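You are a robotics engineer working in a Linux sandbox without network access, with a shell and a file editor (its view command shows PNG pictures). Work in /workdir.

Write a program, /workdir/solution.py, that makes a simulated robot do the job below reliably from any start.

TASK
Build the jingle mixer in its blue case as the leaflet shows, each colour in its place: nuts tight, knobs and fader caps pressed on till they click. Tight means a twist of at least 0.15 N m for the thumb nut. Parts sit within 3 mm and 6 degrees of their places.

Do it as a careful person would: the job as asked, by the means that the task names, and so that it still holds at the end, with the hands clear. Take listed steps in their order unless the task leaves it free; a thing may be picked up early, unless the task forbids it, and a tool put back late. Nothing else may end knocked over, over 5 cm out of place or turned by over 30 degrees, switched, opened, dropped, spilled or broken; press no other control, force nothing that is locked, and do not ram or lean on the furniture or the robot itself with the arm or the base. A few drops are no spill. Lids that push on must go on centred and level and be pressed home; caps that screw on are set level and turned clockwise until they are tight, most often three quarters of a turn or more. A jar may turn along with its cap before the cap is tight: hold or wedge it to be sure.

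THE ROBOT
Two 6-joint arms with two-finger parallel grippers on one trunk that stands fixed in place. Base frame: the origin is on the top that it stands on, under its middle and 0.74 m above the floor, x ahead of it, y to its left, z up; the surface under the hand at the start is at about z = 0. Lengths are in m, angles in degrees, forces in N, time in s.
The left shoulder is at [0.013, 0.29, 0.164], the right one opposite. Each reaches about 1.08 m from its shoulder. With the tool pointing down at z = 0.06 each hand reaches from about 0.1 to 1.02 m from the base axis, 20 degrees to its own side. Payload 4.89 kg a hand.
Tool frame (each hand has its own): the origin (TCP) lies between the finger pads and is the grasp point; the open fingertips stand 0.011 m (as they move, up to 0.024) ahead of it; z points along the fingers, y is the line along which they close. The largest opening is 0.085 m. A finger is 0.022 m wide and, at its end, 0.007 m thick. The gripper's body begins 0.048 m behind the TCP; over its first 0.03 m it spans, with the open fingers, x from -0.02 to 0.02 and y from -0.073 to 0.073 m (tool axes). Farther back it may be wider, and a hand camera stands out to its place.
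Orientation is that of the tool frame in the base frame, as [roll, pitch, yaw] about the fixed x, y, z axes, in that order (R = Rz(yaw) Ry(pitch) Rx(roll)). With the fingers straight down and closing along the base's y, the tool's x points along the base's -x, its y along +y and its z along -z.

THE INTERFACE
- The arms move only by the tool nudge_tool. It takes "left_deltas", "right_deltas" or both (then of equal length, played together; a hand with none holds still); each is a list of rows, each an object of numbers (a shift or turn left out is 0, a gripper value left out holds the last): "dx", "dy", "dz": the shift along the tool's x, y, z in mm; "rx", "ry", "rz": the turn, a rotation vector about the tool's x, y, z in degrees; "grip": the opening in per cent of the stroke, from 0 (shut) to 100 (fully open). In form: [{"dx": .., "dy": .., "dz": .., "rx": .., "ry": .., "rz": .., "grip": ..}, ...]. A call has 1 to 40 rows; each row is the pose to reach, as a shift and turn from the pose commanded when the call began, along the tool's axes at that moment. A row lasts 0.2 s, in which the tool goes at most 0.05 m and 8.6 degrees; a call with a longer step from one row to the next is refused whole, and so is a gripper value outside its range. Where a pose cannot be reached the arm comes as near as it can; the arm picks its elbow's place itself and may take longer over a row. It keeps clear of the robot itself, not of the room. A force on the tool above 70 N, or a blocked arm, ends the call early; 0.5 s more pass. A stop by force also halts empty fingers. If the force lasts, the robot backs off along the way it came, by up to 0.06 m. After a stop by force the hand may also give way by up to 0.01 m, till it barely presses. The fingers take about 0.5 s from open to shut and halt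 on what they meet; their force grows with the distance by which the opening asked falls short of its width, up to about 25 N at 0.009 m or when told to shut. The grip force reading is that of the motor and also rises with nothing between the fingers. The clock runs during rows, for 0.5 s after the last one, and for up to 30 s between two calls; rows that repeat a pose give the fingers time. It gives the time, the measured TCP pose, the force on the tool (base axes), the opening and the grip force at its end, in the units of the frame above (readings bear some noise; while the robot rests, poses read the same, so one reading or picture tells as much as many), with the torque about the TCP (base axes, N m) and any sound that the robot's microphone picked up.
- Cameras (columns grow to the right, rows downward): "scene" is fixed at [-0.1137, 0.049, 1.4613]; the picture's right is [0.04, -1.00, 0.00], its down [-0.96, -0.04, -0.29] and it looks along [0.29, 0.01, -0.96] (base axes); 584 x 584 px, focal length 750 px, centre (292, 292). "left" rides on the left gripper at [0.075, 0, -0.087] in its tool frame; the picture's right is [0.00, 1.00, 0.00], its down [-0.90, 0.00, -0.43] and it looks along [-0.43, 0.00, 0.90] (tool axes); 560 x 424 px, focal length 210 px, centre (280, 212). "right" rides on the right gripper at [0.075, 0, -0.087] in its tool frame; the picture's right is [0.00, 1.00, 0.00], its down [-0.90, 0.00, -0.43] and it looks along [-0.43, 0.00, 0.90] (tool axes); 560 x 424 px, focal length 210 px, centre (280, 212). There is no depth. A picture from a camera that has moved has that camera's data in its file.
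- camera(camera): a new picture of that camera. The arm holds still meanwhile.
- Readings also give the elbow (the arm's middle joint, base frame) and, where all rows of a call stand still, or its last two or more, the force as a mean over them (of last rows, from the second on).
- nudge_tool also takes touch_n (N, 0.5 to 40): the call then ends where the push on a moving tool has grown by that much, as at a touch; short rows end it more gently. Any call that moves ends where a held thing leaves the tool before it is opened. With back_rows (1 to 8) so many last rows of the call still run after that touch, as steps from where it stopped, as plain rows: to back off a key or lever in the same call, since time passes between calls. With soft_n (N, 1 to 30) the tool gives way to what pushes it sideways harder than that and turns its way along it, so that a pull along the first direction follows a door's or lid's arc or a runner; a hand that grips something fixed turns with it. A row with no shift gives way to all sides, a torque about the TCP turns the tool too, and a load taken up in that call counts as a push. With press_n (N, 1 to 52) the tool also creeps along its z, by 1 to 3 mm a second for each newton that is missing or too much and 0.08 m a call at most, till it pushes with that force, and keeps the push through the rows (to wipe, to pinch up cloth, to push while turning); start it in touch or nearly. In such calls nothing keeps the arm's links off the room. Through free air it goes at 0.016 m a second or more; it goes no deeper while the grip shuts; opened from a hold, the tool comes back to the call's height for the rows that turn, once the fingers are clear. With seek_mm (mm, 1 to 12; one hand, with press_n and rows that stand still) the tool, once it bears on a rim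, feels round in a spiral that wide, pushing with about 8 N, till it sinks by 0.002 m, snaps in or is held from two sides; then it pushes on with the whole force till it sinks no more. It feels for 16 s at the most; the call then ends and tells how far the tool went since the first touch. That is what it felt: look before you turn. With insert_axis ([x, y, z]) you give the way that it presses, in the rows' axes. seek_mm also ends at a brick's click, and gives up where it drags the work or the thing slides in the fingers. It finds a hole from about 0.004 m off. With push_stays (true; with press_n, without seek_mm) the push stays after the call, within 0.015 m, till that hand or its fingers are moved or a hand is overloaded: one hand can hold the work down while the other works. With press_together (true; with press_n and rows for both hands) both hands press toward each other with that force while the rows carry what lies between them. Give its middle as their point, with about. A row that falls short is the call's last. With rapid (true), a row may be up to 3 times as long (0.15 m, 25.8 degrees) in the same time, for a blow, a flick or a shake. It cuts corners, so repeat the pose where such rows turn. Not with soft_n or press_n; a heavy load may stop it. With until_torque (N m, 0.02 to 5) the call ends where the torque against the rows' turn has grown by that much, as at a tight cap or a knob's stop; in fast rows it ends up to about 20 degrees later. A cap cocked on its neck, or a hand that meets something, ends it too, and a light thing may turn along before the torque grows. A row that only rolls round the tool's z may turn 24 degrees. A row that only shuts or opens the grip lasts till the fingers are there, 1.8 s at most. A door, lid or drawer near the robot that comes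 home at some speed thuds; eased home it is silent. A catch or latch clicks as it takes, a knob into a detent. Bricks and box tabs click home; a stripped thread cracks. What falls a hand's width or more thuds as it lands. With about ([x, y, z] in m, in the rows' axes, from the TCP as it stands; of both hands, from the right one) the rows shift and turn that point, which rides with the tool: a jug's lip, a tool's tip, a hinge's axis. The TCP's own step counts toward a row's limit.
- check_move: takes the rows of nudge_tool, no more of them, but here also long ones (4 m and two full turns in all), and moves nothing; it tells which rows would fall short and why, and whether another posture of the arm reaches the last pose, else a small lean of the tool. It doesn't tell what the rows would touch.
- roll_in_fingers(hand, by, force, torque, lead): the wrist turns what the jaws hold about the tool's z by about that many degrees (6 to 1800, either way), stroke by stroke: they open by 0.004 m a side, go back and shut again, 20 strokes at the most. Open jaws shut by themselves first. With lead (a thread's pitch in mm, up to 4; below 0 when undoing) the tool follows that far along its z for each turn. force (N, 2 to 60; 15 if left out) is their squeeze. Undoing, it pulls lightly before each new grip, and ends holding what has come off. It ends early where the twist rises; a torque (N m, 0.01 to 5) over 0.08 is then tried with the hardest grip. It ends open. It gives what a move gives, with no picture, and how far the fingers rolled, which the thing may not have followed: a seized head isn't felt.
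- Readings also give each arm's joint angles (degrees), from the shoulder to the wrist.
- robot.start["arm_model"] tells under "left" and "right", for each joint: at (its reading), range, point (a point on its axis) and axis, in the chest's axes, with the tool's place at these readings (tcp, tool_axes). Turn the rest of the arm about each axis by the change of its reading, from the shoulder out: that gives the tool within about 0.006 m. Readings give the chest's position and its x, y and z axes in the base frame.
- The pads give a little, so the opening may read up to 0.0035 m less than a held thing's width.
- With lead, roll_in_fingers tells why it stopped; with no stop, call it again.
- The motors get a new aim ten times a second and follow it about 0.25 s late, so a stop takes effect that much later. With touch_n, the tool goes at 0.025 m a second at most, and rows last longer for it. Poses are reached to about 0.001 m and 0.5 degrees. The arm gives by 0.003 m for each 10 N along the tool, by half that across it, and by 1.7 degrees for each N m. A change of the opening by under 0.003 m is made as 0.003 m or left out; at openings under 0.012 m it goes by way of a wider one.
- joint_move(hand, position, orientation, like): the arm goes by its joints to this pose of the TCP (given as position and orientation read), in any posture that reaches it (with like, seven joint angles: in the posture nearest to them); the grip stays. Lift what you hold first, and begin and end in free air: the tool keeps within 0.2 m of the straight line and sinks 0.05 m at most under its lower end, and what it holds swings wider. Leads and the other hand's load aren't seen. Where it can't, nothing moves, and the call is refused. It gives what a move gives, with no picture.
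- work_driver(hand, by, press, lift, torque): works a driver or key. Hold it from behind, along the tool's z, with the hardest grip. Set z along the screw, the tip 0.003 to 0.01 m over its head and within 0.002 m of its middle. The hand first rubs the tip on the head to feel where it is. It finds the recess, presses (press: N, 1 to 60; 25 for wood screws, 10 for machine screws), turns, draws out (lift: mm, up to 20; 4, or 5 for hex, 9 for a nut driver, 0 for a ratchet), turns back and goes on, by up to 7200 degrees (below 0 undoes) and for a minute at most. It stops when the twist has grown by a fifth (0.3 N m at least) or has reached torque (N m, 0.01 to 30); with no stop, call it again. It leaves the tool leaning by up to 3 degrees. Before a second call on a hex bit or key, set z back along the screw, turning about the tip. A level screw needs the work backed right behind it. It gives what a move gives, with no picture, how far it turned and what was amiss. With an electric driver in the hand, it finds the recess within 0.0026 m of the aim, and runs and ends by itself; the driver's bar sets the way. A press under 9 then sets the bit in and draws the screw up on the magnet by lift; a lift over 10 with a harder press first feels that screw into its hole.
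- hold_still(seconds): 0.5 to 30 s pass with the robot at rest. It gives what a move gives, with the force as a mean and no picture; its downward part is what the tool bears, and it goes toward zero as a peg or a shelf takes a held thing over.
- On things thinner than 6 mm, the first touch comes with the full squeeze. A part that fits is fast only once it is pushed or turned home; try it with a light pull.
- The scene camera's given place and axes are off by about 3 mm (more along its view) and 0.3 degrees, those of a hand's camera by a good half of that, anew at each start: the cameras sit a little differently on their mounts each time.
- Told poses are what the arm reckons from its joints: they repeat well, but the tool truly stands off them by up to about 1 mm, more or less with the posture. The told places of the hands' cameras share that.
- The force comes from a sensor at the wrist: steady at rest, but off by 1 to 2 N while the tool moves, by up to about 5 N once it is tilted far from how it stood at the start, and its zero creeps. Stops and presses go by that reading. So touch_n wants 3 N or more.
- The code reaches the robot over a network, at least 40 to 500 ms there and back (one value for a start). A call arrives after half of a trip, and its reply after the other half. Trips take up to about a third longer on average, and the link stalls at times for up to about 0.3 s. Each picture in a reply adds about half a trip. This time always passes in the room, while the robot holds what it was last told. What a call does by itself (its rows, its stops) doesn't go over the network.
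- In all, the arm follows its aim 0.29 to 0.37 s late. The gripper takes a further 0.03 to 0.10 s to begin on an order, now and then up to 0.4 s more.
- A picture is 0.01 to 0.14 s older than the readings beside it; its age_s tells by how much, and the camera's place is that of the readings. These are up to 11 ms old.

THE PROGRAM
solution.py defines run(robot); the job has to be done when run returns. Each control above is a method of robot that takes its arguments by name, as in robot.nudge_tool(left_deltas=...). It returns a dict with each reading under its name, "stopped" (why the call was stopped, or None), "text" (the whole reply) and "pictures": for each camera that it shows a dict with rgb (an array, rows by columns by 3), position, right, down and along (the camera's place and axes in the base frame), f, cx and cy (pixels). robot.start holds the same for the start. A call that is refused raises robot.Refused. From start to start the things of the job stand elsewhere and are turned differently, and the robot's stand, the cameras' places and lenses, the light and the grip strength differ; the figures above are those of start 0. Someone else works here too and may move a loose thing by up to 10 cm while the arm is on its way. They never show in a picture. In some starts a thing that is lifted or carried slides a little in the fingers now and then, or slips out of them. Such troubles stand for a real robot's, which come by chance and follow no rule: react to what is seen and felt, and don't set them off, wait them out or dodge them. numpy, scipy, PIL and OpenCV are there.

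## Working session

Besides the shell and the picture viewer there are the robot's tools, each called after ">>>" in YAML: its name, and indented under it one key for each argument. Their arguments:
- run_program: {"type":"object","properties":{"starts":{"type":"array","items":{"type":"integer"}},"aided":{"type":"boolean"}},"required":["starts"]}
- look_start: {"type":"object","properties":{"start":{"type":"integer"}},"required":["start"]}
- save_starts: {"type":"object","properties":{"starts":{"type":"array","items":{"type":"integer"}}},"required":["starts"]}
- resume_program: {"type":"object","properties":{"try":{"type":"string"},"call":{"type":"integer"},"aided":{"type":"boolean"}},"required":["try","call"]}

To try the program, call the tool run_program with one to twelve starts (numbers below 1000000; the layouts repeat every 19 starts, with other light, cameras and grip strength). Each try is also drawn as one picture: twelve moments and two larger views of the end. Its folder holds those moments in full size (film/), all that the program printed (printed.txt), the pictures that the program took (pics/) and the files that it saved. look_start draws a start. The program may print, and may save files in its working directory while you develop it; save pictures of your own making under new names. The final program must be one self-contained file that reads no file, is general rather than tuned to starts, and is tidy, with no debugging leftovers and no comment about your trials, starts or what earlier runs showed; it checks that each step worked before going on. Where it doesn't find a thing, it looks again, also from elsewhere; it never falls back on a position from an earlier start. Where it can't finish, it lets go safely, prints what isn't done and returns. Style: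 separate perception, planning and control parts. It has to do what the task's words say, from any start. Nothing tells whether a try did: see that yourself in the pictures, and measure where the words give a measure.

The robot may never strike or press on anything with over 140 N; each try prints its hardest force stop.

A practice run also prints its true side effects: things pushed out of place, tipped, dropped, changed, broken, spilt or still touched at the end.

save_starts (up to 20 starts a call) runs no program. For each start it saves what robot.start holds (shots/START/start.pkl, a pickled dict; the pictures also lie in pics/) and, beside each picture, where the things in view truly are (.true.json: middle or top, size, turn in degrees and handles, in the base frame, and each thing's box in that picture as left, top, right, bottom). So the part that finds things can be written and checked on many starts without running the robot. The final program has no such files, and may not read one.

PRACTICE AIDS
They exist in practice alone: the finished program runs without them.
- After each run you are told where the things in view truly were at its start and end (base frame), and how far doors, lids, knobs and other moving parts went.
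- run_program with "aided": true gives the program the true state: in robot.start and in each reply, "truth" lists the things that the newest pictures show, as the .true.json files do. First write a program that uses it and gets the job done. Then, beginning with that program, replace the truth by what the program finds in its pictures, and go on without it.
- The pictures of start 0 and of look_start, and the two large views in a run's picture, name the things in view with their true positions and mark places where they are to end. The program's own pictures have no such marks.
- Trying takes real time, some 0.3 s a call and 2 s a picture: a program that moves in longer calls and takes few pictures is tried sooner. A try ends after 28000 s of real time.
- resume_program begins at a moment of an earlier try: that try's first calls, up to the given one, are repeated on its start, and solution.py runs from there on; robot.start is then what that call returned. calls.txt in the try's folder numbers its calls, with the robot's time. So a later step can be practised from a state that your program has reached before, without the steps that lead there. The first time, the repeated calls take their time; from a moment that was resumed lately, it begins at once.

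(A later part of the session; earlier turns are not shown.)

```bash
cd /workdir; cat dev/p1_common.py dev/p2a_views.py
```

```text
"""Builds the jingle mixer in its blue case, as the leaflet beside it shows.

The file has five parts: measures, perception, planning, control and the job itself.
Lengths are in mm and angles in degrees. The case, the board and the panel share one set of
axes: u along the long side, v away from the FRONT wall, z up.
"""
import copy
import itertools
import math
from dataclasses import dataclass, replace

import cv2
import numpy as np
from scipy import fft
from scipy.ndimage import map_coordinates
from scipy.optimize import least_squares, linear_sum_assignment
from scipy.spatial.transform import Rotation

# ======================================================================================
# Measures and geometry
# ======================================================================================

UP = np.array([0.0, 0.0, 1.0])

CASE_SIZE, RIM_Z = (270.0, 170.0), 33.8
BOARD_SIZE, BOARD_Z = (259.0, 159.0), 22.4
PANEL_SIZE, PANEL_Z = (270.0, 170.0), 37.1
RACK_Z = 18.5
STUDS, STUD_Z = [(-117.0, -67.0), (117.0, 67.0), (-117.0, 67.0), (117.0, -67.0)], 46.0
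COLUMNS = (-80.0, -42.0, -4.0)
SHAFTS, SHAFT_Z = [(u, v) for v in (50.0, 10.0) for u in COLUMNS], 50.5
LEVERS, LEVER_Z = [(u, -52.0) for u in COLUMNS], 47.0
SLOT_V = -38.0
FRAMES = [(40.0, -4.0), (82.0, -4.0), (40.0, -46.0), (82.0, -46.0)]
METER = (55.0, 50.0)
HANDLE_U, HANDLE_SIZE = 119.0, (9.0, 50.0, 22.0)
TRAY_SIZE, TRAY_RIM_Z, TRAY_FLOOR_Z = (270.0, 250.0), 12.0, 4.0
LEAFLET_SIZE, STAND_DEPTH = (420.0, 300.0), 210.0
PLAN_MIDDLE, PLAN_SCALE = (134.3, 45.6, 0.0), 0.4013


def rotation(vector):
    return Rotation.from_rotvec(np.asarray(vector, float), degrees=True).as_matrix()


def rotation_vector(matrix):
    return Rotation.from_matrix(matrix).as_rotvec(degrees=True)


def turn_z(angle):
    c, s = math.cos(math.radians(angle)), math.sin(math.radians(angle))
    return np.array([[c, -s, 0.0], [s, c, 0.0], [0.0, 0.0, 1.0]])


def wrap(angle, period=360.0):
    return (angle + period / 2) % period - period / 2


def norm(vector):
    return np.linalg.norm(vector, axis=-1)


def unit(vector):
    return vector / np.maximum(norm(vector), 1e-9)[..., None]


class Pose:
    """A frame: its origin p and its axes R (as columns)."""

    def __init__(self, p, R=None):
        self.p = np.array(p, float)
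        self.R = np.eye(3) if R is None else np.array(R, float)

    @staticmethod
    def flat(x, y, z, yaw=0.0):
        return Pose((x, y, z), turn_z(yaw))

    def __matmul__(self, other):
        return Pose(self.p + self.R @ other.p, self.R @ other.R)

    def __call__(self, points):
        return np.asarray(points, float) @ self.R.T + self.p

    def inverse(self):
        return Pose(-self.R.T @ self.p, self.R.T)

    def shifted(self, shift):
        return Pose(self.p + shift, self.R)

    def raised(self, height):
        return self.shifted(height * UP)

    def at_height(self, z):
        return self.raised(z - self.p[2])

    def nudged(self, step):
        """Shifted by step[:3] and turned about its origin by step[3:], both in the outer axes."""
        return Pose(self.p + step[:3], rotation(step[3:]) @ self.R)

    def levelled(self):
        return Pose.flat(*self.p, self.yaw)

    def distance(self, other):
        return norm(self.p - other.p)

    def angle(self, other):
        return norm(rotation_vector(self.R.T @ other.R))

    @property
    def yaw(self):
        return math.degrees(math.atan2(self.R[1, 0], self.R[0, 0]))

    @property
    def tilt(self):
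        return math.degrees(math.acos(np.clip(self.R[2, 2], -1, 1)))


@dataclass
class Block:
    """A box or an upright cylinder, placed by the middle of its foot."""
    pose: Pose
    size: tuple
    is_round: bool = False


class Setback(Exception):
    """A step did not go as planned."""


LEAFLET_LEAN = Pose((0, 0, 0), rotation((60, 0, 0)))

# ======================================================================================
# Perception: pictures and edge fitting
# ======================================================================================

# The lower edge of the gripper in its own camera's picture (one half, as columns from the side
# and rows from the bottom), at three openings.
GRIPPER_OUTLINES = {
    0.0: [(72, 0), (190, 130), (215, 144), (245, 146), (255, 152), (262, 183), (269, 193),
          (280, 193), (280, 165), (280, 115), (280, 72), (280, 72)],
    42.0: [(23, 0), (135, 130), (160, 141), (190, 143), (205, 150), (222, 182), (231, 191),
           (244, 191), (247, 165), (238, 115), (230, 72), (280, 72)],
    85.0: [(-12, 0), (70, 108), (95, 117), (125, 122), (150, 135), (172, 168), (188, 181),
           (204, 181), (208, 155), (186, 95), (190, 72), (280, 72)],
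}
LUMA = np.array([0.3, 0.59, 0.11])
FLAT, LEVEL, FREE = (0, 1, 5), (0, 1, 2, 5), (0, 1, 2, 3, 4, 5)


def gripper_mask(shape, opening):
    """The pixels that the gripper covers, with a margin."""
    openings = sorted(GRIPPER_OUTLINES)
    outlines = np.array([GRIPPER_OUTLINES[o] for o in openings], float)
    outline = np.apply_along_axis(lambda values: np.interp(opening, openings, values), 0, outlines)
    mask = np.zeros(shape, np.uint8)
    cv2.fillPoly(mask, [np.vstack([outline, [(280, 0)]]).round().astype(np.int32)], 1)
    mask = cv2.dilate(mask | mask[:, ::-1], cv2.getStructuringElement(cv2.MORPH_ELLIPSE, (9, 9)))
    return mask[::-1] > 0


class View:
    """A picture from a hand's camera. mount is the correction of that camera's told place."""

    def __init__(self, picture, opening, mount):
        self.rgb = np.asarray(picture["rgb"], np.float32)
        axes = np.array([picture["right"], picture["down"], picture["along"]], float).T
        self.told = Pose(1000 * np.array(picture["position"]), Rotation.from_matrix(axes).as_matrix())
        self.focal = picture["f"]
        self.middle = np.array([picture["cx"], picture["cy"]]) - 0.5
        self.free = ~gripper_mask(self.rgb.shape[:2], opening)
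        self.free[:3] = self.free[-3:] = self.free[:, :3] = self.free[:, -3:] = False
        self.pose = self.told
        self.remount(mount)

    def remount(self, mount):
        self.pose = self.told @ Pose(mount[:3], rotation(mount[3:]))

    def within(self, frame):
        """The same view, told in the axes of the given frame."""
        view = copy.copy(self)
        view.pose = frame.inverse() @ self.pose
        return view

    def project(self, points):
        local = (np.asarray(points, float) - self.pose.p) @ self.pose.R
        return self.middle + self.focal * local[..., :2] / np.maximum(local[..., 2:], 1.0)

    def rays(self, pixels):
        flat = (np.asarray(pixels, float) - self.middle) / self.focal
        return np.concatenate([flat, np.ones_like(flat[..., :1])], -1) @ self.pose.R.T

    def at_height(self, pixels, z):
        rays = self.rays(pixels)
        return self.pose.p + rays * (z - self.pose.p[2]) / np.minimum(rays[..., 2:], -1e-3)

    def shows(self, pixels):
        rows, columns = self.free.shape
        index = np.round(pixels).astype(int)
        return self.free[index[..., 1].clip(0, rows - 1), index[..., 0].clip(0, columns - 1)]

    def colours(self, pixels):
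        pixels = np.asarray(pixels, float)
        where = [pixels[..., 1], pixels[..., 0]]
        return np.stack([map_coordinates(self.rgb[..., k], where, order=1, mode="nearest")
                         for k in range(3)], -1)

    def resample(self, points):
        """The picture at a grid of points in space, and which of them it shows."""
        pixels = self.project(points).astype(np.float32)
        return cv2.remap(self.rgb, pixels, None, cv2.INTER_LINEAR), self.shows(pixels)


def plane_grid(pose, half_x, half_y, pitch):
    """Points in the xy plane of a frame: x grows with the column and y with the row."""
    x, y = np.meshgrid(np.arange(-half_x, half_x, pitch), np.arange(-half_y, half_y, pitch))
    return pose(np.stack([x, y, 0 * x], -1))


class Edges:
    """Samples of a thing's edges. Along `across`, the mix of colour channels `channel` falls.

    `side` is 1 for an edge that is clean only when seen over the surface behind it, -1 for one that
    is clean only from the front, and 0 for any. Blur makes a small bright or dark shape look larger or
    smaller all round; `swell` is how many pixels of that are put up with."""
    swell = 0.0

    def __init__(self, points, along, across, channel, side=0):
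        self.points, self.along, self.across = (np.array(a, float) for a in (points, along, across))
        self.channel = np.broadcast_to(np.array(channel, float), self.points.shape)
        self.side = np.broadcast_to(side, len(self.points))

    def seen_from(self, eye):
        return self.side * ((self.points - eye) * self.across).sum(1) >= 0

    def profiles(self, colours, samples):
        return (colours * self.channel[samples, None]).sum(2)

    def tolerance(self, view, pose):
        """How many pixels an edge may be off. Rounded corners show more from near by."""
        return max(0.7, (0.5 + 0.5 * view.focal / view.pose.distance(pose)) * bool(self.swell))

    @staticmethod
    def join(groups):
        names = ("points", "along", "across", "channel", "side")
        return Edges(*(np.concatenate([getattr(group, name) for group in groups]) for name in names))

    @staticmethod
    def rectangle(centre, size, z, channel, side=0, pitch=4.0):
        points, across = [], []
        for axis, sign in itertools.product((0, 1), (-1, 1)):
            reach = size[1 - axis] / 2 - 2
            for offset in np.linspace(-reach, reach, max(2, round(size[1 - axis] / pitch))):
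                point = np.array([*centre, z], float)
                point[axis] += sign * size[axis] / 2
                point[1 - axis] += offset
                points.append(point)
                across.append(sign * np.eye(3)[axis])
        return Edges(points, np.cross(UP, across), across, channel, side)

    @staticmethod
    def circle(centre, radius, z, channel, side=0, count=12):
        angles = np.arange(count) * 2 * np.pi / count
        across = np.stack([np.cos(angles), np.sin(angles), 0 * angles], 1)
        return Edges(np.array([*centre, z]) + radius * across, np.cross(UP, across), across, channel, side)


@dataclass
class Matches:
    """Edge samples that were found in one view: where, and across which direction."""
    view: View
    points: np.ndarray
    pixels: np.ndarray
    normals: np.ndarray
    expected: int
    swell: float

    def errors(self, pose):
        errors = ((self.view.project(pose(self.points)) - self.pixels) * self.normals).sum(1)
        return errors - np.clip(errors.clip(-1.5, 1.5).sum() / (len(errors) + 2), -self.swell, self.swell)


def steepest(steps, offsets):
    """For each row of steps: the offset of its peak, the peak, and whether it is a true peak."""
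    k = steps.argmax(1).clip(1, steps.shape[1] - 2)
    before, peak, after = (steps[np.arange(len(k)), k + i] for i in (-1, 0, 1))
    fraction = 0.5 * (before - after) / np.minimum(before - 2 * peak + after, -1e-9)
    where = offsets[k] + (offsets[1] - offsets[0]) * fraction.clip(-1, 1)
    return where, peak, (peak >= before) & (peak >= after)


def match_edges(view, edges, pose, reach, least_step=7.0):
    """Looks for each edge sample within `reach` pixels of where the pose puts it."""
    points, along, across = pose(edges.points), edges.along @ pose.R.T, edges.across @ pose.R.T
    pixels = view.project(points)
    tangents = unit(view.project(points + 0.1 * along) - pixels)
    normals = tangents[:, ::-1] * (1, -1)
    normals *= np.sign(((view.project(points + 0.1 * across) - pixels) * normals).sum(1))[:, None]
    usable = view.shows(pixels) & edges.seen_from(pose.inverse()(view.pose.p))
    pixels, normals = pixels[usable], normals[usable]
    offsets = np.arange(-reach - 1.5, reach + 1.6, 0.5)
    profile = edges.profiles(view.colours(pixels[:, None] + offsets[:, None] * normals[:, None]), usable)
    where, step, is_peak = steepest(profile[:, :-4] - profile[:, 4:], offsets[2:-2])
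    pixels = pixels + where[:, None] * normals
    found = is_peak & (step > least_step) & view.shows(pixels)
    return Matches(view, edges.points[usable][found], pixels[found], normals[found], usable.sum(), edges.swell)


@dataclass
class Fit:
    """A fitted pose, the share of the edges in view that bear it out, and their number."""
    pose: Pose
    share: float
    count: int


def solve_pose(matches, pose, freedom, scale):
    def moved(values):
        step = np.zeros(6)
        step[list(freedom)] = values
        return pose.nudged(step)

    def errors(values):
        trial = moved(values)
        return np.concatenate([m.errors(trial) for m in matches] + [0.02 * values])

    return moved(least_squares(errors, np.zeros(len(freedom)), loss="cauchy", f_scale=scale, max_nfev=12).x)


def fit_edges(views, edges, pose, freedom, reaches=(6, 4, 2.5, 1.5)):
    matches = []
    for reach in reaches:
        matches = [match_edges(view, edges, pose, reach) for view in views]
        pose = solve_pose(matches, pose, freedom, reach / 4)
    count = int(sum((abs(m.errors(pose)) < edges.tolerance(m.view, pose)).sum() for m in matches))
    return Fit(pose, count / max(sum(m.expected for m in matches), 1), count)


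def search_edges(view, edges, plane, yaws, pitch=2.5, half=400.0):
    """For each yaw, the best score and pose of an edge model whose first edge lies in the plane."""
    grid = plane_grid(plane, half, half, pitch)
    image, shown = view.resample(grid)
    channel, height = edges.channel[0], edges.points[0, 2]
    plain = cv2.GaussianBlur(image @ channel.astype(np.float32), (0, 0), 0.8)
    slope = cv2.Sobel(plain, -1, 1, 0, scale=-0.125) + 1j * cv2.Sobel(plain, -1, 0, 1, scale=-0.125)
    slope *= cv2.erode(shown.astype(np.uint8), np.ones((5, 5))) / (abs(slope) + 4)
    frequency = fft.fftfreq(len(slope)).astype(np.float32) ** 2
    spectrum = fft.fft2(slope) * np.exp(-28 * (frequency + frequency[:, None]))
    level = abs(edges.points[:, 2] - height) < 4
    signs = np.sign(edges.channel[level] @ channel)
    peaks = []
    for yaw in yaws:
        cells = np.round(edges.points[level] @ turn_z(yaw).T / pitch).astype(int)
        across = edges.across[level] @ turn_z(yaw).T
        template = np.zeros(slope.shape, np.complex64)
        np.add.at(template, (cells[:, 1], cells[:, 0]), signs * (across[:, 0] + 1j * across[:, 1]))
        score = fft.ifft2(spectrum * np.conj(fft.fft2(template))).real
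        peak = np.unravel_index(score.argmax(), score.shape)
        peaks.append((score[peak], Pose(grid[peak], plane.R) @ Pose.flat(0, 0, -height, yaw)))
    return peaks


def distinct_best(peaks, wanted):
    poses = []
    for _, pose in sorted(peaks, key=lambda peak: -peak[0]):
        if len(poses) < wanted and all(pose.distance(p) > 15 or pose.angle(p) > 10 for p in poses):
            poses.append(pose)
    return poses


def calibrate_mount(views, edges, pose):
    """The camera's true place on its hand, from views from several sides of one thing on the table."""
    spread = np.array([1.5, 1.5, 2.5, 0.2, 0.2, 0.2])
    values = np.r_[np.zeros(6), pose.p[:2], pose.yaw]

    def adopt(values):
        for view in views:
            view.remount(values[:6])
        return Pose.flat(*values[6:8], 0, values[8])

    def errors(values, matches, scale):
        trial = adopt(values)
        misses = np.concatenate([m.errors(trial) for m in matches])
        return np.r_[misses / (1 + (misses / scale) ** 2) ** 0.25, values[:6] / spread]

    for reach in (10, 7, 4, 2, 1.5):
        pose = adopt(values)
        matches = [match_edges(view, edges, pose, reach) for view in views]
        values = least_squares(errors, values, args=(matches, reach / 4)).x
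    return values[:6], adopt(values)


# ======================================================================================
# Perception: the large things
# ======================================================================================

def case_edges():
    """The origin lies on the table, under the case's middle."""
    blue = (-1, 0, 1)
    return Edges.join([Edges.rectangle((0, 0), CASE_SIZE, RIM_Z, blue, side=1),
                       Edges.rectangle((0, 0), CASE_SIZE, 0, blue, side=-1, pitch=12)])


def board_edges(in_case):
    """The origin lies in the middle of the board's upper face."""
    green, bright = np.array([0.0, 1.0, -0.3]), np.array([1.0, 0.0, 0.0])
    blocks = [(METER, (45.2, 19), 17.3), (np.mean(FRAMES, 0), (80.2, 80.2), 4.2)]
    return Edges.join(
        [Edges.rectangle((0, 0), BOARD_SIZE, 0, green if in_case else (-1, 1, 0), pitch=6)]
        + [Edges.rectangle(frame, (33.3, 33.3), z, green, side, pitch=8 if in_case else 4)
           for frame in FRAMES for z, side in ((3.3, -1), (0, 1))]
        + [Edges.rectangle(centre, size, z, -green, side)
           for centre, size, height in blocks for z, side in ((height, 1), (0, -1))]
        + [Edges.rectangle(shaft, (15.9, 15.9), 9.4, bright) for shaft in SHAFTS]
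        + [Edges.rectangle((u, SLOT_V), (11.7, 51.6), 8.6, bright) for u in COLUMNS])


def panel_edges():
    """The origin lies in the middle of the plate's upper face."""
    pale = np.array([0.0, 0.3, 0.7])
    return Edges.join(
        [Edges.rectangle((0, 0), PANEL_SIZE, 0, pale, pitch=6)]
        + [Edges.circle(stud, 3.5, 0, -pale, count=8) for stud in STUDS]
        + [Edges.circle(shaft, 4.2, 0, -pale, count=8) for shaft in SHAFTS]
        + [Edges.rectangle((u, SLOT_V), (6.4, 43.4), 0, -pale) for u in COLUMNS]
        + [Edges.rectangle(frame, (29.5, 29.5), 0, -pale) for frame in FRAMES]
        + [Edges.rectangle(METER, (48.5, 22.5), 0, -pale)]
        + [Edges.rectangle((u, 0), HANDLE_SIZE[:2], HANDLE_SIZE[2], -pale, side=1) for u in (-HANDLE_U, HANDLE_U)])


def tray_edges():
    """The tray of small parts. The origin lies on the table, under its middle."""
    return Edges.rectangle((0, 0), TRAY_SIZE, TRAY_RIM_Z, (-1, 0, 1), pitch=3)


def leaflet_edges():
    """The sheet and its plan. The origin is the middle of the lower edge, and y runs up the sheet."""
    pale = np.array([0.0, 0.0, 1.0])
    plan = Edges.join(
        [Edges.rectangle((0, 0), PANEL_SIZE, 0, -pale, pitch=10), Edges.rectangle(METER, (48.5, 22.5), 0, -pale)]
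        + [Edges.circle(stud, 12.5, 0, -pale) for stud in STUDS]
        + [Edges.circle(shaft, 10, 0, -pale) for shaft in SHAFTS]
        + [Edges.rectangle((u, 0), HANDLE_SIZE[:2], 0, -pale) for u in (-HANDLE_U, HANDLE_U)])
    plan.points = on_plan(plan.points)
    return Edges.join([Edges.rectangle((0, LEAFLET_SIZE[1] / 2), LEAFLET_SIZE, 0, pale, pitch=8), plan])


def on_plan(points):
    """Where the leaflet's FROM ABOVE plan draws these points of the panel."""
    return np.asarray(points, float) * PLAN_SCALE + PLAN_MIDDLE


@dataclass(eq=False)
class Large:
    """A large thing: its edges, the height at which to search for it and how it may lie."""
    name: str
    edges: Edges
    search_z: float
    yaws: range
    freedom: tuple
    least_share: float

    def track(self, view, pose, freedom=None):
        """Its pose near a known one, or None."""
        fit = fit_edges([view], self.edges, pose, freedom or self.freedom)
        return fit.pose if self.trusts(fit) else None

    def refine(self, view, pose):
        """Its pose where it lies flat and is partly hidden, or None. A few edges only bear the known pose out."""
        fit = fit_edges([view], self.edges, pose, FLAT, (5, 3, 2, 1.5))
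        if fit.share < 0.3 or fit.count < 25 or fit.pose.distance(pose) > 5:
            return None
        return fit.pose if fit.count > 55 else pose

    def find(self, view, z=None):
        """Its pose anywhere in the view, or None."""
        planes = self.planes(view, z or self.search_z)
        peaks = [peak for plane in planes for peak in search_edges(view, self.edges, plane, self.yaws)]
        fits = [fit_edges([view], self.edges, guess, self.freedom, (7, 5, 4, 2.5, 1.5))
                for guess in distinct_best(peaks, 4)]
        fits = [fit for fit in fits if self.trusts(fit) and self.looks_right(view, fit.pose)]
        return max(fits, key=lambda fit: fit.count).pose if fits else None

    def planes(self, view, z):
        return [Pose(view.at_height(view.middle - (0, 60), z))]

    def trusts(self, fit):
        return fit.share > self.least_share and fit.count > 90

    def looks_right(self, view, pose):
        return True


class BlueCase(Large):
    """The case has the tray's length, and is told from it by its blue rim."""

    def looks_right(self, view, pose):
        pixels = view.project(pose(self.edges.points - 4 * self.edges.across))
        red, _, blue = np.median(view.colours(pixels[view.shows(pixels)]), 0)
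        return blue > 1.28 * red and abs(pose.p[2]) < 12


class Leaning(Large):
    """A sheet that stands on the table and leans back from the robot."""

    def planes(self, view, z):
        return [Pose.flat(view.pose.p[0] + ahead, view.pose.p[1], z, yaw) @ LEAFLET_LEAN
                for ahead in range(100, 380, 14) for yaw in range(-110, -69, 10)]


CASE = BlueCase("case", case_edges(), RIM_Z, range(-180, 0, 2), LEVEL, 0.6)
BOARD = Large("circuit board", board_edges(False), RACK_Z, range(-180, 180, 3), FREE, 0.5)
LAID_BOARD = replace(BOARD, edges=board_edges(True))
PANEL = Large("front panel", panel_edges(), RACK_Z, range(-180, 180, 3), FREE, 0.5)
TRAY = Large("tray", tray_edges(), TRAY_RIM_Z, range(-180, 0, 2), LEVEL, 0.55)
LEAFLET = Leaning("leaflet", leaflet_edges(), 5.0, range(1), LEVEL, 0.55)
```

```bash
cd /workdir; cat dev/p2b_parts.py
```

```text
# ======================================================================================
# Perception: the small parts
# ======================================================================================

PAINT = {"red": (200, 55, 52), "orange": (230, 125, 48), "ochre": (170, 130, 45), "yellow": (225, 190, 55),
         "green": (62, 130, 68), "blue": (62, 100, 180), "purple": (100, 62, 138), "white": (225, 225, 222)}
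WARM = ("orange", "ochre", "yellow")
HUES = {("red",): (-18, 13), WARM: (13, 75), ("green",): (95, 160), ("blue",): (205, 240), ("purple",): (250, 295)}


def oblong(width, length):
    return np.array([(1, 1), (-1, 1), (-1, -1), (1, -1)]) * (width / 2, length / 2)


def disc(radius, corners=24):
    angles = np.arange(corners) * 2 * np.pi / corners
    return radius * np.stack([np.cos(angles), np.sin(angles)], 1)


@dataclass(eq=False)
class Kind:
    """A kind of small part, as prisms (outline, foot, top) round the middle of its foot.

    It looks the same after a turn by `symmetry`, or after any turn if that is 0."""
    name: str
    size: tuple
    prisms: list
    symmetry: float
    colours: tuple

    @property
    def height(self):
        return self.size[2]

    @property
    def corners(self):
        return [np.array([(*corner, z) for corner in outline for z in (foot, top)])
                for outline, foot, top in self.prisms]

    @property
    def span(self):
        return np.ptp(np.vstack(self.corners), axis=0)


PAD = Kind("pad", (26, 26, 22), [(oblong(25.6, 25.6), 0, 21.8), (oblong(32, 32), 0, 2)], 90,
           ("green", "orange", "purple", "white"))
NUT = Kind("thumb nut", (24.5, 24.5, 14), [(disc(12.3), 5, 14)], 0, ("ochre",))
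KNOB = Kind("knob", (20, 20, 19), [(disc(9.8), 0.5, 18.7)], 0, ("red", "blue", "yellow"))
CAP = Kind("fader cap", (14, 24, 16), [(oblong(13.5, 23.3), 0.5, 15.7)], 180, ("red", "blue", "yellow"))
KINDS = (PAD, NUT, KNOB, CAP)


@dataclass(eq=False)
class Part:
    """A small part that was seen, and how well its outline matched."""
    kind: Kind
    colour: str
    pose: Pose
    quality: float = 1.0

    @property
    def middle(self):
        return self.pose((0, 0, self.kind.height / 2))

    @property
    def toppled(self):
        """By how many quarter turns it has fallen over."""
        return round(self.pose.tilt / 90)

    @property
    def block(self):
        """The room that it takes up, whichever way up it lies."""
        R = self.pose.R
        x, y, _ = R[:, 0] if abs(R[2, 0]) < 0.7 else R[:, 1]
        axes = turn_z(math.degrees(math.atan2(y, x)))
        size = abs(axes.T @ R).round() @ np.maximum(self.kind.size, bool(self.toppled) * self.kind.span)
        is_round = not self.kind.symmetry and self.toppled != 1
        return Block(Pose(self.middle - size[2] / 2 * UP, axes), tuple(size), is_round)

    def placed(self, frame):
        return replace(self, pose=frame @ self.pose)


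def tint(colours):
    """Colours freed of their brightness."""
    return unit(np.asarray(colours, float) + 8)


class Outline(Edges):
    """The silhouette of a part: where its own tint ends."""
    swell = 1.1

    def __init__(self, kind):
        self.kind = kind
        samples = []
        for index, (outline, foot, top) in enumerate(kind.prisms):
            corners = np.c_[outline, np.zeros(len(outline))]
            sides = np.roll(corners, -1, 0) - corners
            walls = unit(np.cross(sides, UP))
            for corner, side, wall, before in zip(corners, sides, walls, np.roll(walls, 1, 0)):
                for start, span, face in ((top, side, UP), (foot, side, -UP), (foot, (top - foot) * UP, before)):
                    count = round(norm(span * (1, 1, 0.6)) / 2.6)
                    samples += [(corner + start * UP + (k + 1) / (count + 1) * span, unit(span), wall, face, index)
                                for k in range(count)]
        points, along, self.wall, self.face, self.prism = map(np.array, zip(*samples))
        super().__init__(points, along, self.wall + self.face, LUMA)

    def seen_from(self, eye):
        sight = eye - self.points
        seen = ((sight * self.wall).sum(1) > 0) != ((sight * self.face).sum(1) > 0)
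        if len(self.kind.prisms) > 1:
            for index, corners in enumerate(self.kind.corners):
                bounds = (np.array([corners.min(0), corners.max(0)])[:, None] - self.points) / (sight + 1e-9)
                seen &= (self.prism == index) | (bounds.min(0).max(1) > bounds.max(0).min(1))
        return seen

    def profiles(self, colours, samples):
        tints = tint(colours)
        return -255 * norm(tints - (np.median(tints[:, 0], 0) if len(tints) else 0))


def white_top_edges():
    """A white pad has the tray's tint, but its top is brighter than its sides and than what is behind it."""
    edges = Edges.rectangle((0, 0), (25.5, 25.5), PAD.height - 0.3, (0.2, 0.3, 0.5), pitch=2.6)
    edges.swell = 1.2
    return edges


OUTLINES = {kind: Outline(kind) for kind in KINDS}
WHITE_TOP = white_top_edges()


def hue_saturation_value(colours):
    hsv = cv2.cvtColor(np.float32(colours).reshape(-1, 1, 3) / 255, cv2.COLOR_RGB2HSV).reshape(np.shape(colours))
    return (hsv[..., 0] + 40) % 360 - 40, hsv[..., 1], hsv[..., 2]


def colour_blobs(view):
    """Patches of the parts' colours: the colours that each may be, and its outline."""
    hue, saturation, value = hue_saturation_value(cv2.GaussianBlur(view.rgb, (0, 0), 0.7))
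    lit = view.free & (value > 0.13)
    wood = lit & (hue > 25) & (hue < 55) & (saturation > 0.2) & (saturation < 0.5)
    wood_hue, wood_saturation = np.median([hue[wood], saturation[wood]], 1) if wood.sum() > 3000 else (38, 0.35)
    unlike_wood = (saturation - wood_saturation) / 0.2 + (abs(hue - wood_hue) / 13) ** 2
    for colours, least in [(colours, 1) for colours in HUES] + [(WARM, 1.6)]:
        low, high = HUES[colours]
        mask = lit & (unlike_wood > least) & (hue >= low) & (hue < high) & (saturation > 0.3)
        mask = cv2.morphologyEx(mask.astype(np.uint8), cv2.MORPH_OPEN, np.ones((3, 3)))
        mask = cv2.morphologyEx(mask, cv2.MORPH_CLOSE, np.ones((3, 3)))
        for contour in cv2.findContours(mask, cv2.RETR_EXTERNAL, cv2.CHAIN_APPROX_NONE)[0]:
            if 30 < cv2.contourArea(contour) < 12000:
                yield colours, contour[:, 0]


def silhouette(view, kind, pose):
    return cv2.convexHull(view.project(pose(np.vstack(kind.corners))).astype(np.float32))


def centroid(polygon):
    moments = cv2.moments(polygon)
    return np.array([moments["m10"], moments["m01"]]) / max(moments["m00"], 1e-9)


def overlay(view, kind, pose, hull):
    """Slides the pose till the part's silhouette lies on the hull; gives the overlap and that pose."""
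    z = pose((0, 0, kind.height / 2))[2]
    pose = pose.shifted(view.at_height(centroid(hull), z) - view.at_height(centroid(silhouette(view, kind, pose)), z))
    shape = silhouette(view, kind, pose)
    shared = cv2.intersectConvexConvex(shape, hull)[0]
    return shared / (cv2.contourArea(shape) + cv2.contourArea(hull) - shared), pose


def ring(radius, z, count=8):
    return np.c_[disc(radius, count), np.full(count, z)]


def has_hole(view, part):
    """Whether the middle of the part's top is darker than all that lies round it."""
    inner, outer = (view.colours(view.project(part.pose(ring(radius, part.kind.height, 24)))).max(-1)
                    for radius in (1.2, 5.3))
    return np.median(inner) < 0.85 * outer.min()


def has_colour(view, part):
    top = view.colours(view.project(part.pose(ring(5, part.kind.height))))
    hue, saturation, value = hue_saturation_value(np.median(top, 0))
    if part.colour == "white":
        return saturation < 0.22 and value > 0.45
    low, high = next(span for colours, span in HUES.items() if part.colour in colours)
    return low <= hue < high and saturation > 0.3


def fit_part(view, kind, colour, pose, freedom=FLAT, reaches=(3, 2, 1.5)):
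    freedom = tuple(axis for axis in freedom if axis != 5 or kind.symmetry)
    models = [OUTLINES[kind]] + [WHITE_TOP] * (colour == "white")
    fit = max((fit_edges([view], edges, pose, freedom, reaches) for edges in models), key=lambda fit: fit.share)
    part = Part(kind, colour, fit.pose, fit.share * min(fit.count / 14, 1))
    if not has_colour(view, part) or has_hole(view, part) != (kind is NUT):
        part.quality *= 0.6
    return part


def coloured_parts(view, support):
    """Upright coloured parts. support(point) is the height on which a part stands there, or None."""
    for colours, contour in colour_blobs(view):
        hull = cv2.convexHull((contour[:, None] + oblong(0.8, 0.8)).reshape(-1, 2).astype(np.float32))
        foot = support(view.at_height(centroid(hull), 12))
        if foot is None:
            continue
        guesses = []
        for kind in KINDS:
            for colour in set(colours) & set(kind.colours):
                x, y, _ = view.at_height(centroid(hull), foot + kind.height / 2)
                overlap, pose = max((overlay(view, kind, Pose.flat(x, y, foot, yaw), hull)
                                     for yaw in np.arange(0, kind.symmetry or 1, 10)), key=lambda pair: pair[0])
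                if overlap > 0.55:
                    part = fit_part(view, kind, colour, pose)
                    part.quality *= min(overlap + 0.15, 1)
                    guesses.append(part)
        if guesses:
            yield max(guesses, key=lambda part: part.quality)


def white_pads(view, support, pitch=1.6):
    """Colourless squares of a pad's size that are brighter than what lies on each of their sides."""
    guesses = []
    half = round(PAD.size[0] / 2 / pitch)
    for yaw in range(0, 90, 15):
        grid = plane_grid(Pose.flat(*view.at_height(view.middle - (0, 70), PAD.height + 2), yaw), 256, 256, pitch)
        image, shown = view.resample(grid)
        pale = cv2.GaussianBlur(image[..., 2], (0, 0), 1.0)
        sides = []
        for axis, window in enumerate(((13, 3), (3, 13))):
            slope = np.gradient(pale, axis=axis)
            slope = cv2.blur(shown * slope / (abs(slope) + 2), window)
            sides += [np.roll(sign * slope, sign * half, axis) for sign in (-1, 1)]
        score = (np.min(sides, 0) + np.mean(sides, 0)) * (hue_saturation_value(image)[1] < 0.22)
        peaks = (score == cv2.dilate(score, np.ones((15, 15)))) & (score > 0.5)
        guesses += [(value, Pose.flat(*spot, yaw)) for value, spot in zip(score[peaks], grid[peaks])
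                    if support(spot) is not None]
    for guess in distinct_best(guesses, 3):
        foot = support(guess.p)
        x, y, _ = view.at_height(view.project(guess.p), foot + PAD.height)
        yield fit_part(view, PAD, "white", Pose.flat(x, y, foot, guess.yaw))


def spot_parts(view, support, known=(), least_quality=0.66):
    """The upright parts in a view. Those known from before are also looked for right where they were."""
    found = [*coloured_parts(view, support), *sorted(white_pads(view, support), key=lambda part: part.quality)[-1:]]
    found.sort(key=lambda part: -part.quality)
    found += [fit_part(view, part.kind, part.colour, part.pose) for part in known]
    parts = []
    for part in found:
        if part.quality > least_quality and all(norm(part.middle - other.middle) > 12 for other in parts):
            parts.append(part)
    return parts


def held_shift(view, part):
    """How far a held part seems shifted along the hand's x. View and part are in the hand's axes."""
    edges = OUTLINES[part.kind]
    seen = edges.seen_from(part.pose.inverse()(view.pose.p)) | (edges.points[:, 2] > part.kind.height - 1)
    points = part.pose(edges.points[seen & (abs(edges.along @ part.pose.R[1]) > 0.7)])
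    points = points[abs(points[:, 1]) < part.kind.size[0] / 2 - 2.5]
    shifts = np.arange(-9, 9.1, 0.2)
    colours = view.colours(view.project(points + shifts[:, None, None] * (1, 0, 0)))
    steps, shifts = norm(colours[6:] - colours[:-6]), shifts[3:-3]
    return shifts[((steps / (steps + 20)).mean(1) - 0.01 * abs(shifts)).argmax()]


def colour_costs(colours, names):
    return norm(tint(colours)[:, None] - tint([PAINT[name] for name in names]))


def read_plan(view, leaflet):
    """The colours that the leaflet's plan gives to the frames, shafts and levers, or None."""
    def colour_at(place):
        pixels = view.project(leaflet(on_plan(ring(4, 0) * (0.7, 1.3, 1) + (*place, 0))))
        return np.median(view.colours(pixels), 0) if view.shows(pixels).all() else np.zeros(3)

    grey = np.mean([colour_at(place) for place in ((18, 28), (61, -72), (97, 30), (-100, -35))], 0)
    plan = {}
    for kind, places in ((PAD, FRAMES), (KNOB, SHAFTS), (CAP, LEVERS)):
        names = kind.colours * (len(places) // len(kind.colours))
        costs = colour_costs([colour_at(place) * (170, 168, 158) / (grey + 1) for place in places], names)
        rows, columns = linear_sum_assignment(costs)
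        regret = costs[:, columns] - costs[rows, columns][:, None]
        if any(names[columns[i]] != names[columns[j]] and regret[i, j] + regret[j, i] < 0.1
               for i, j in itertools.combinations(rows, 2)):
            return None
        plan[kind] = [names[column] for column in columns]
    return plan
```

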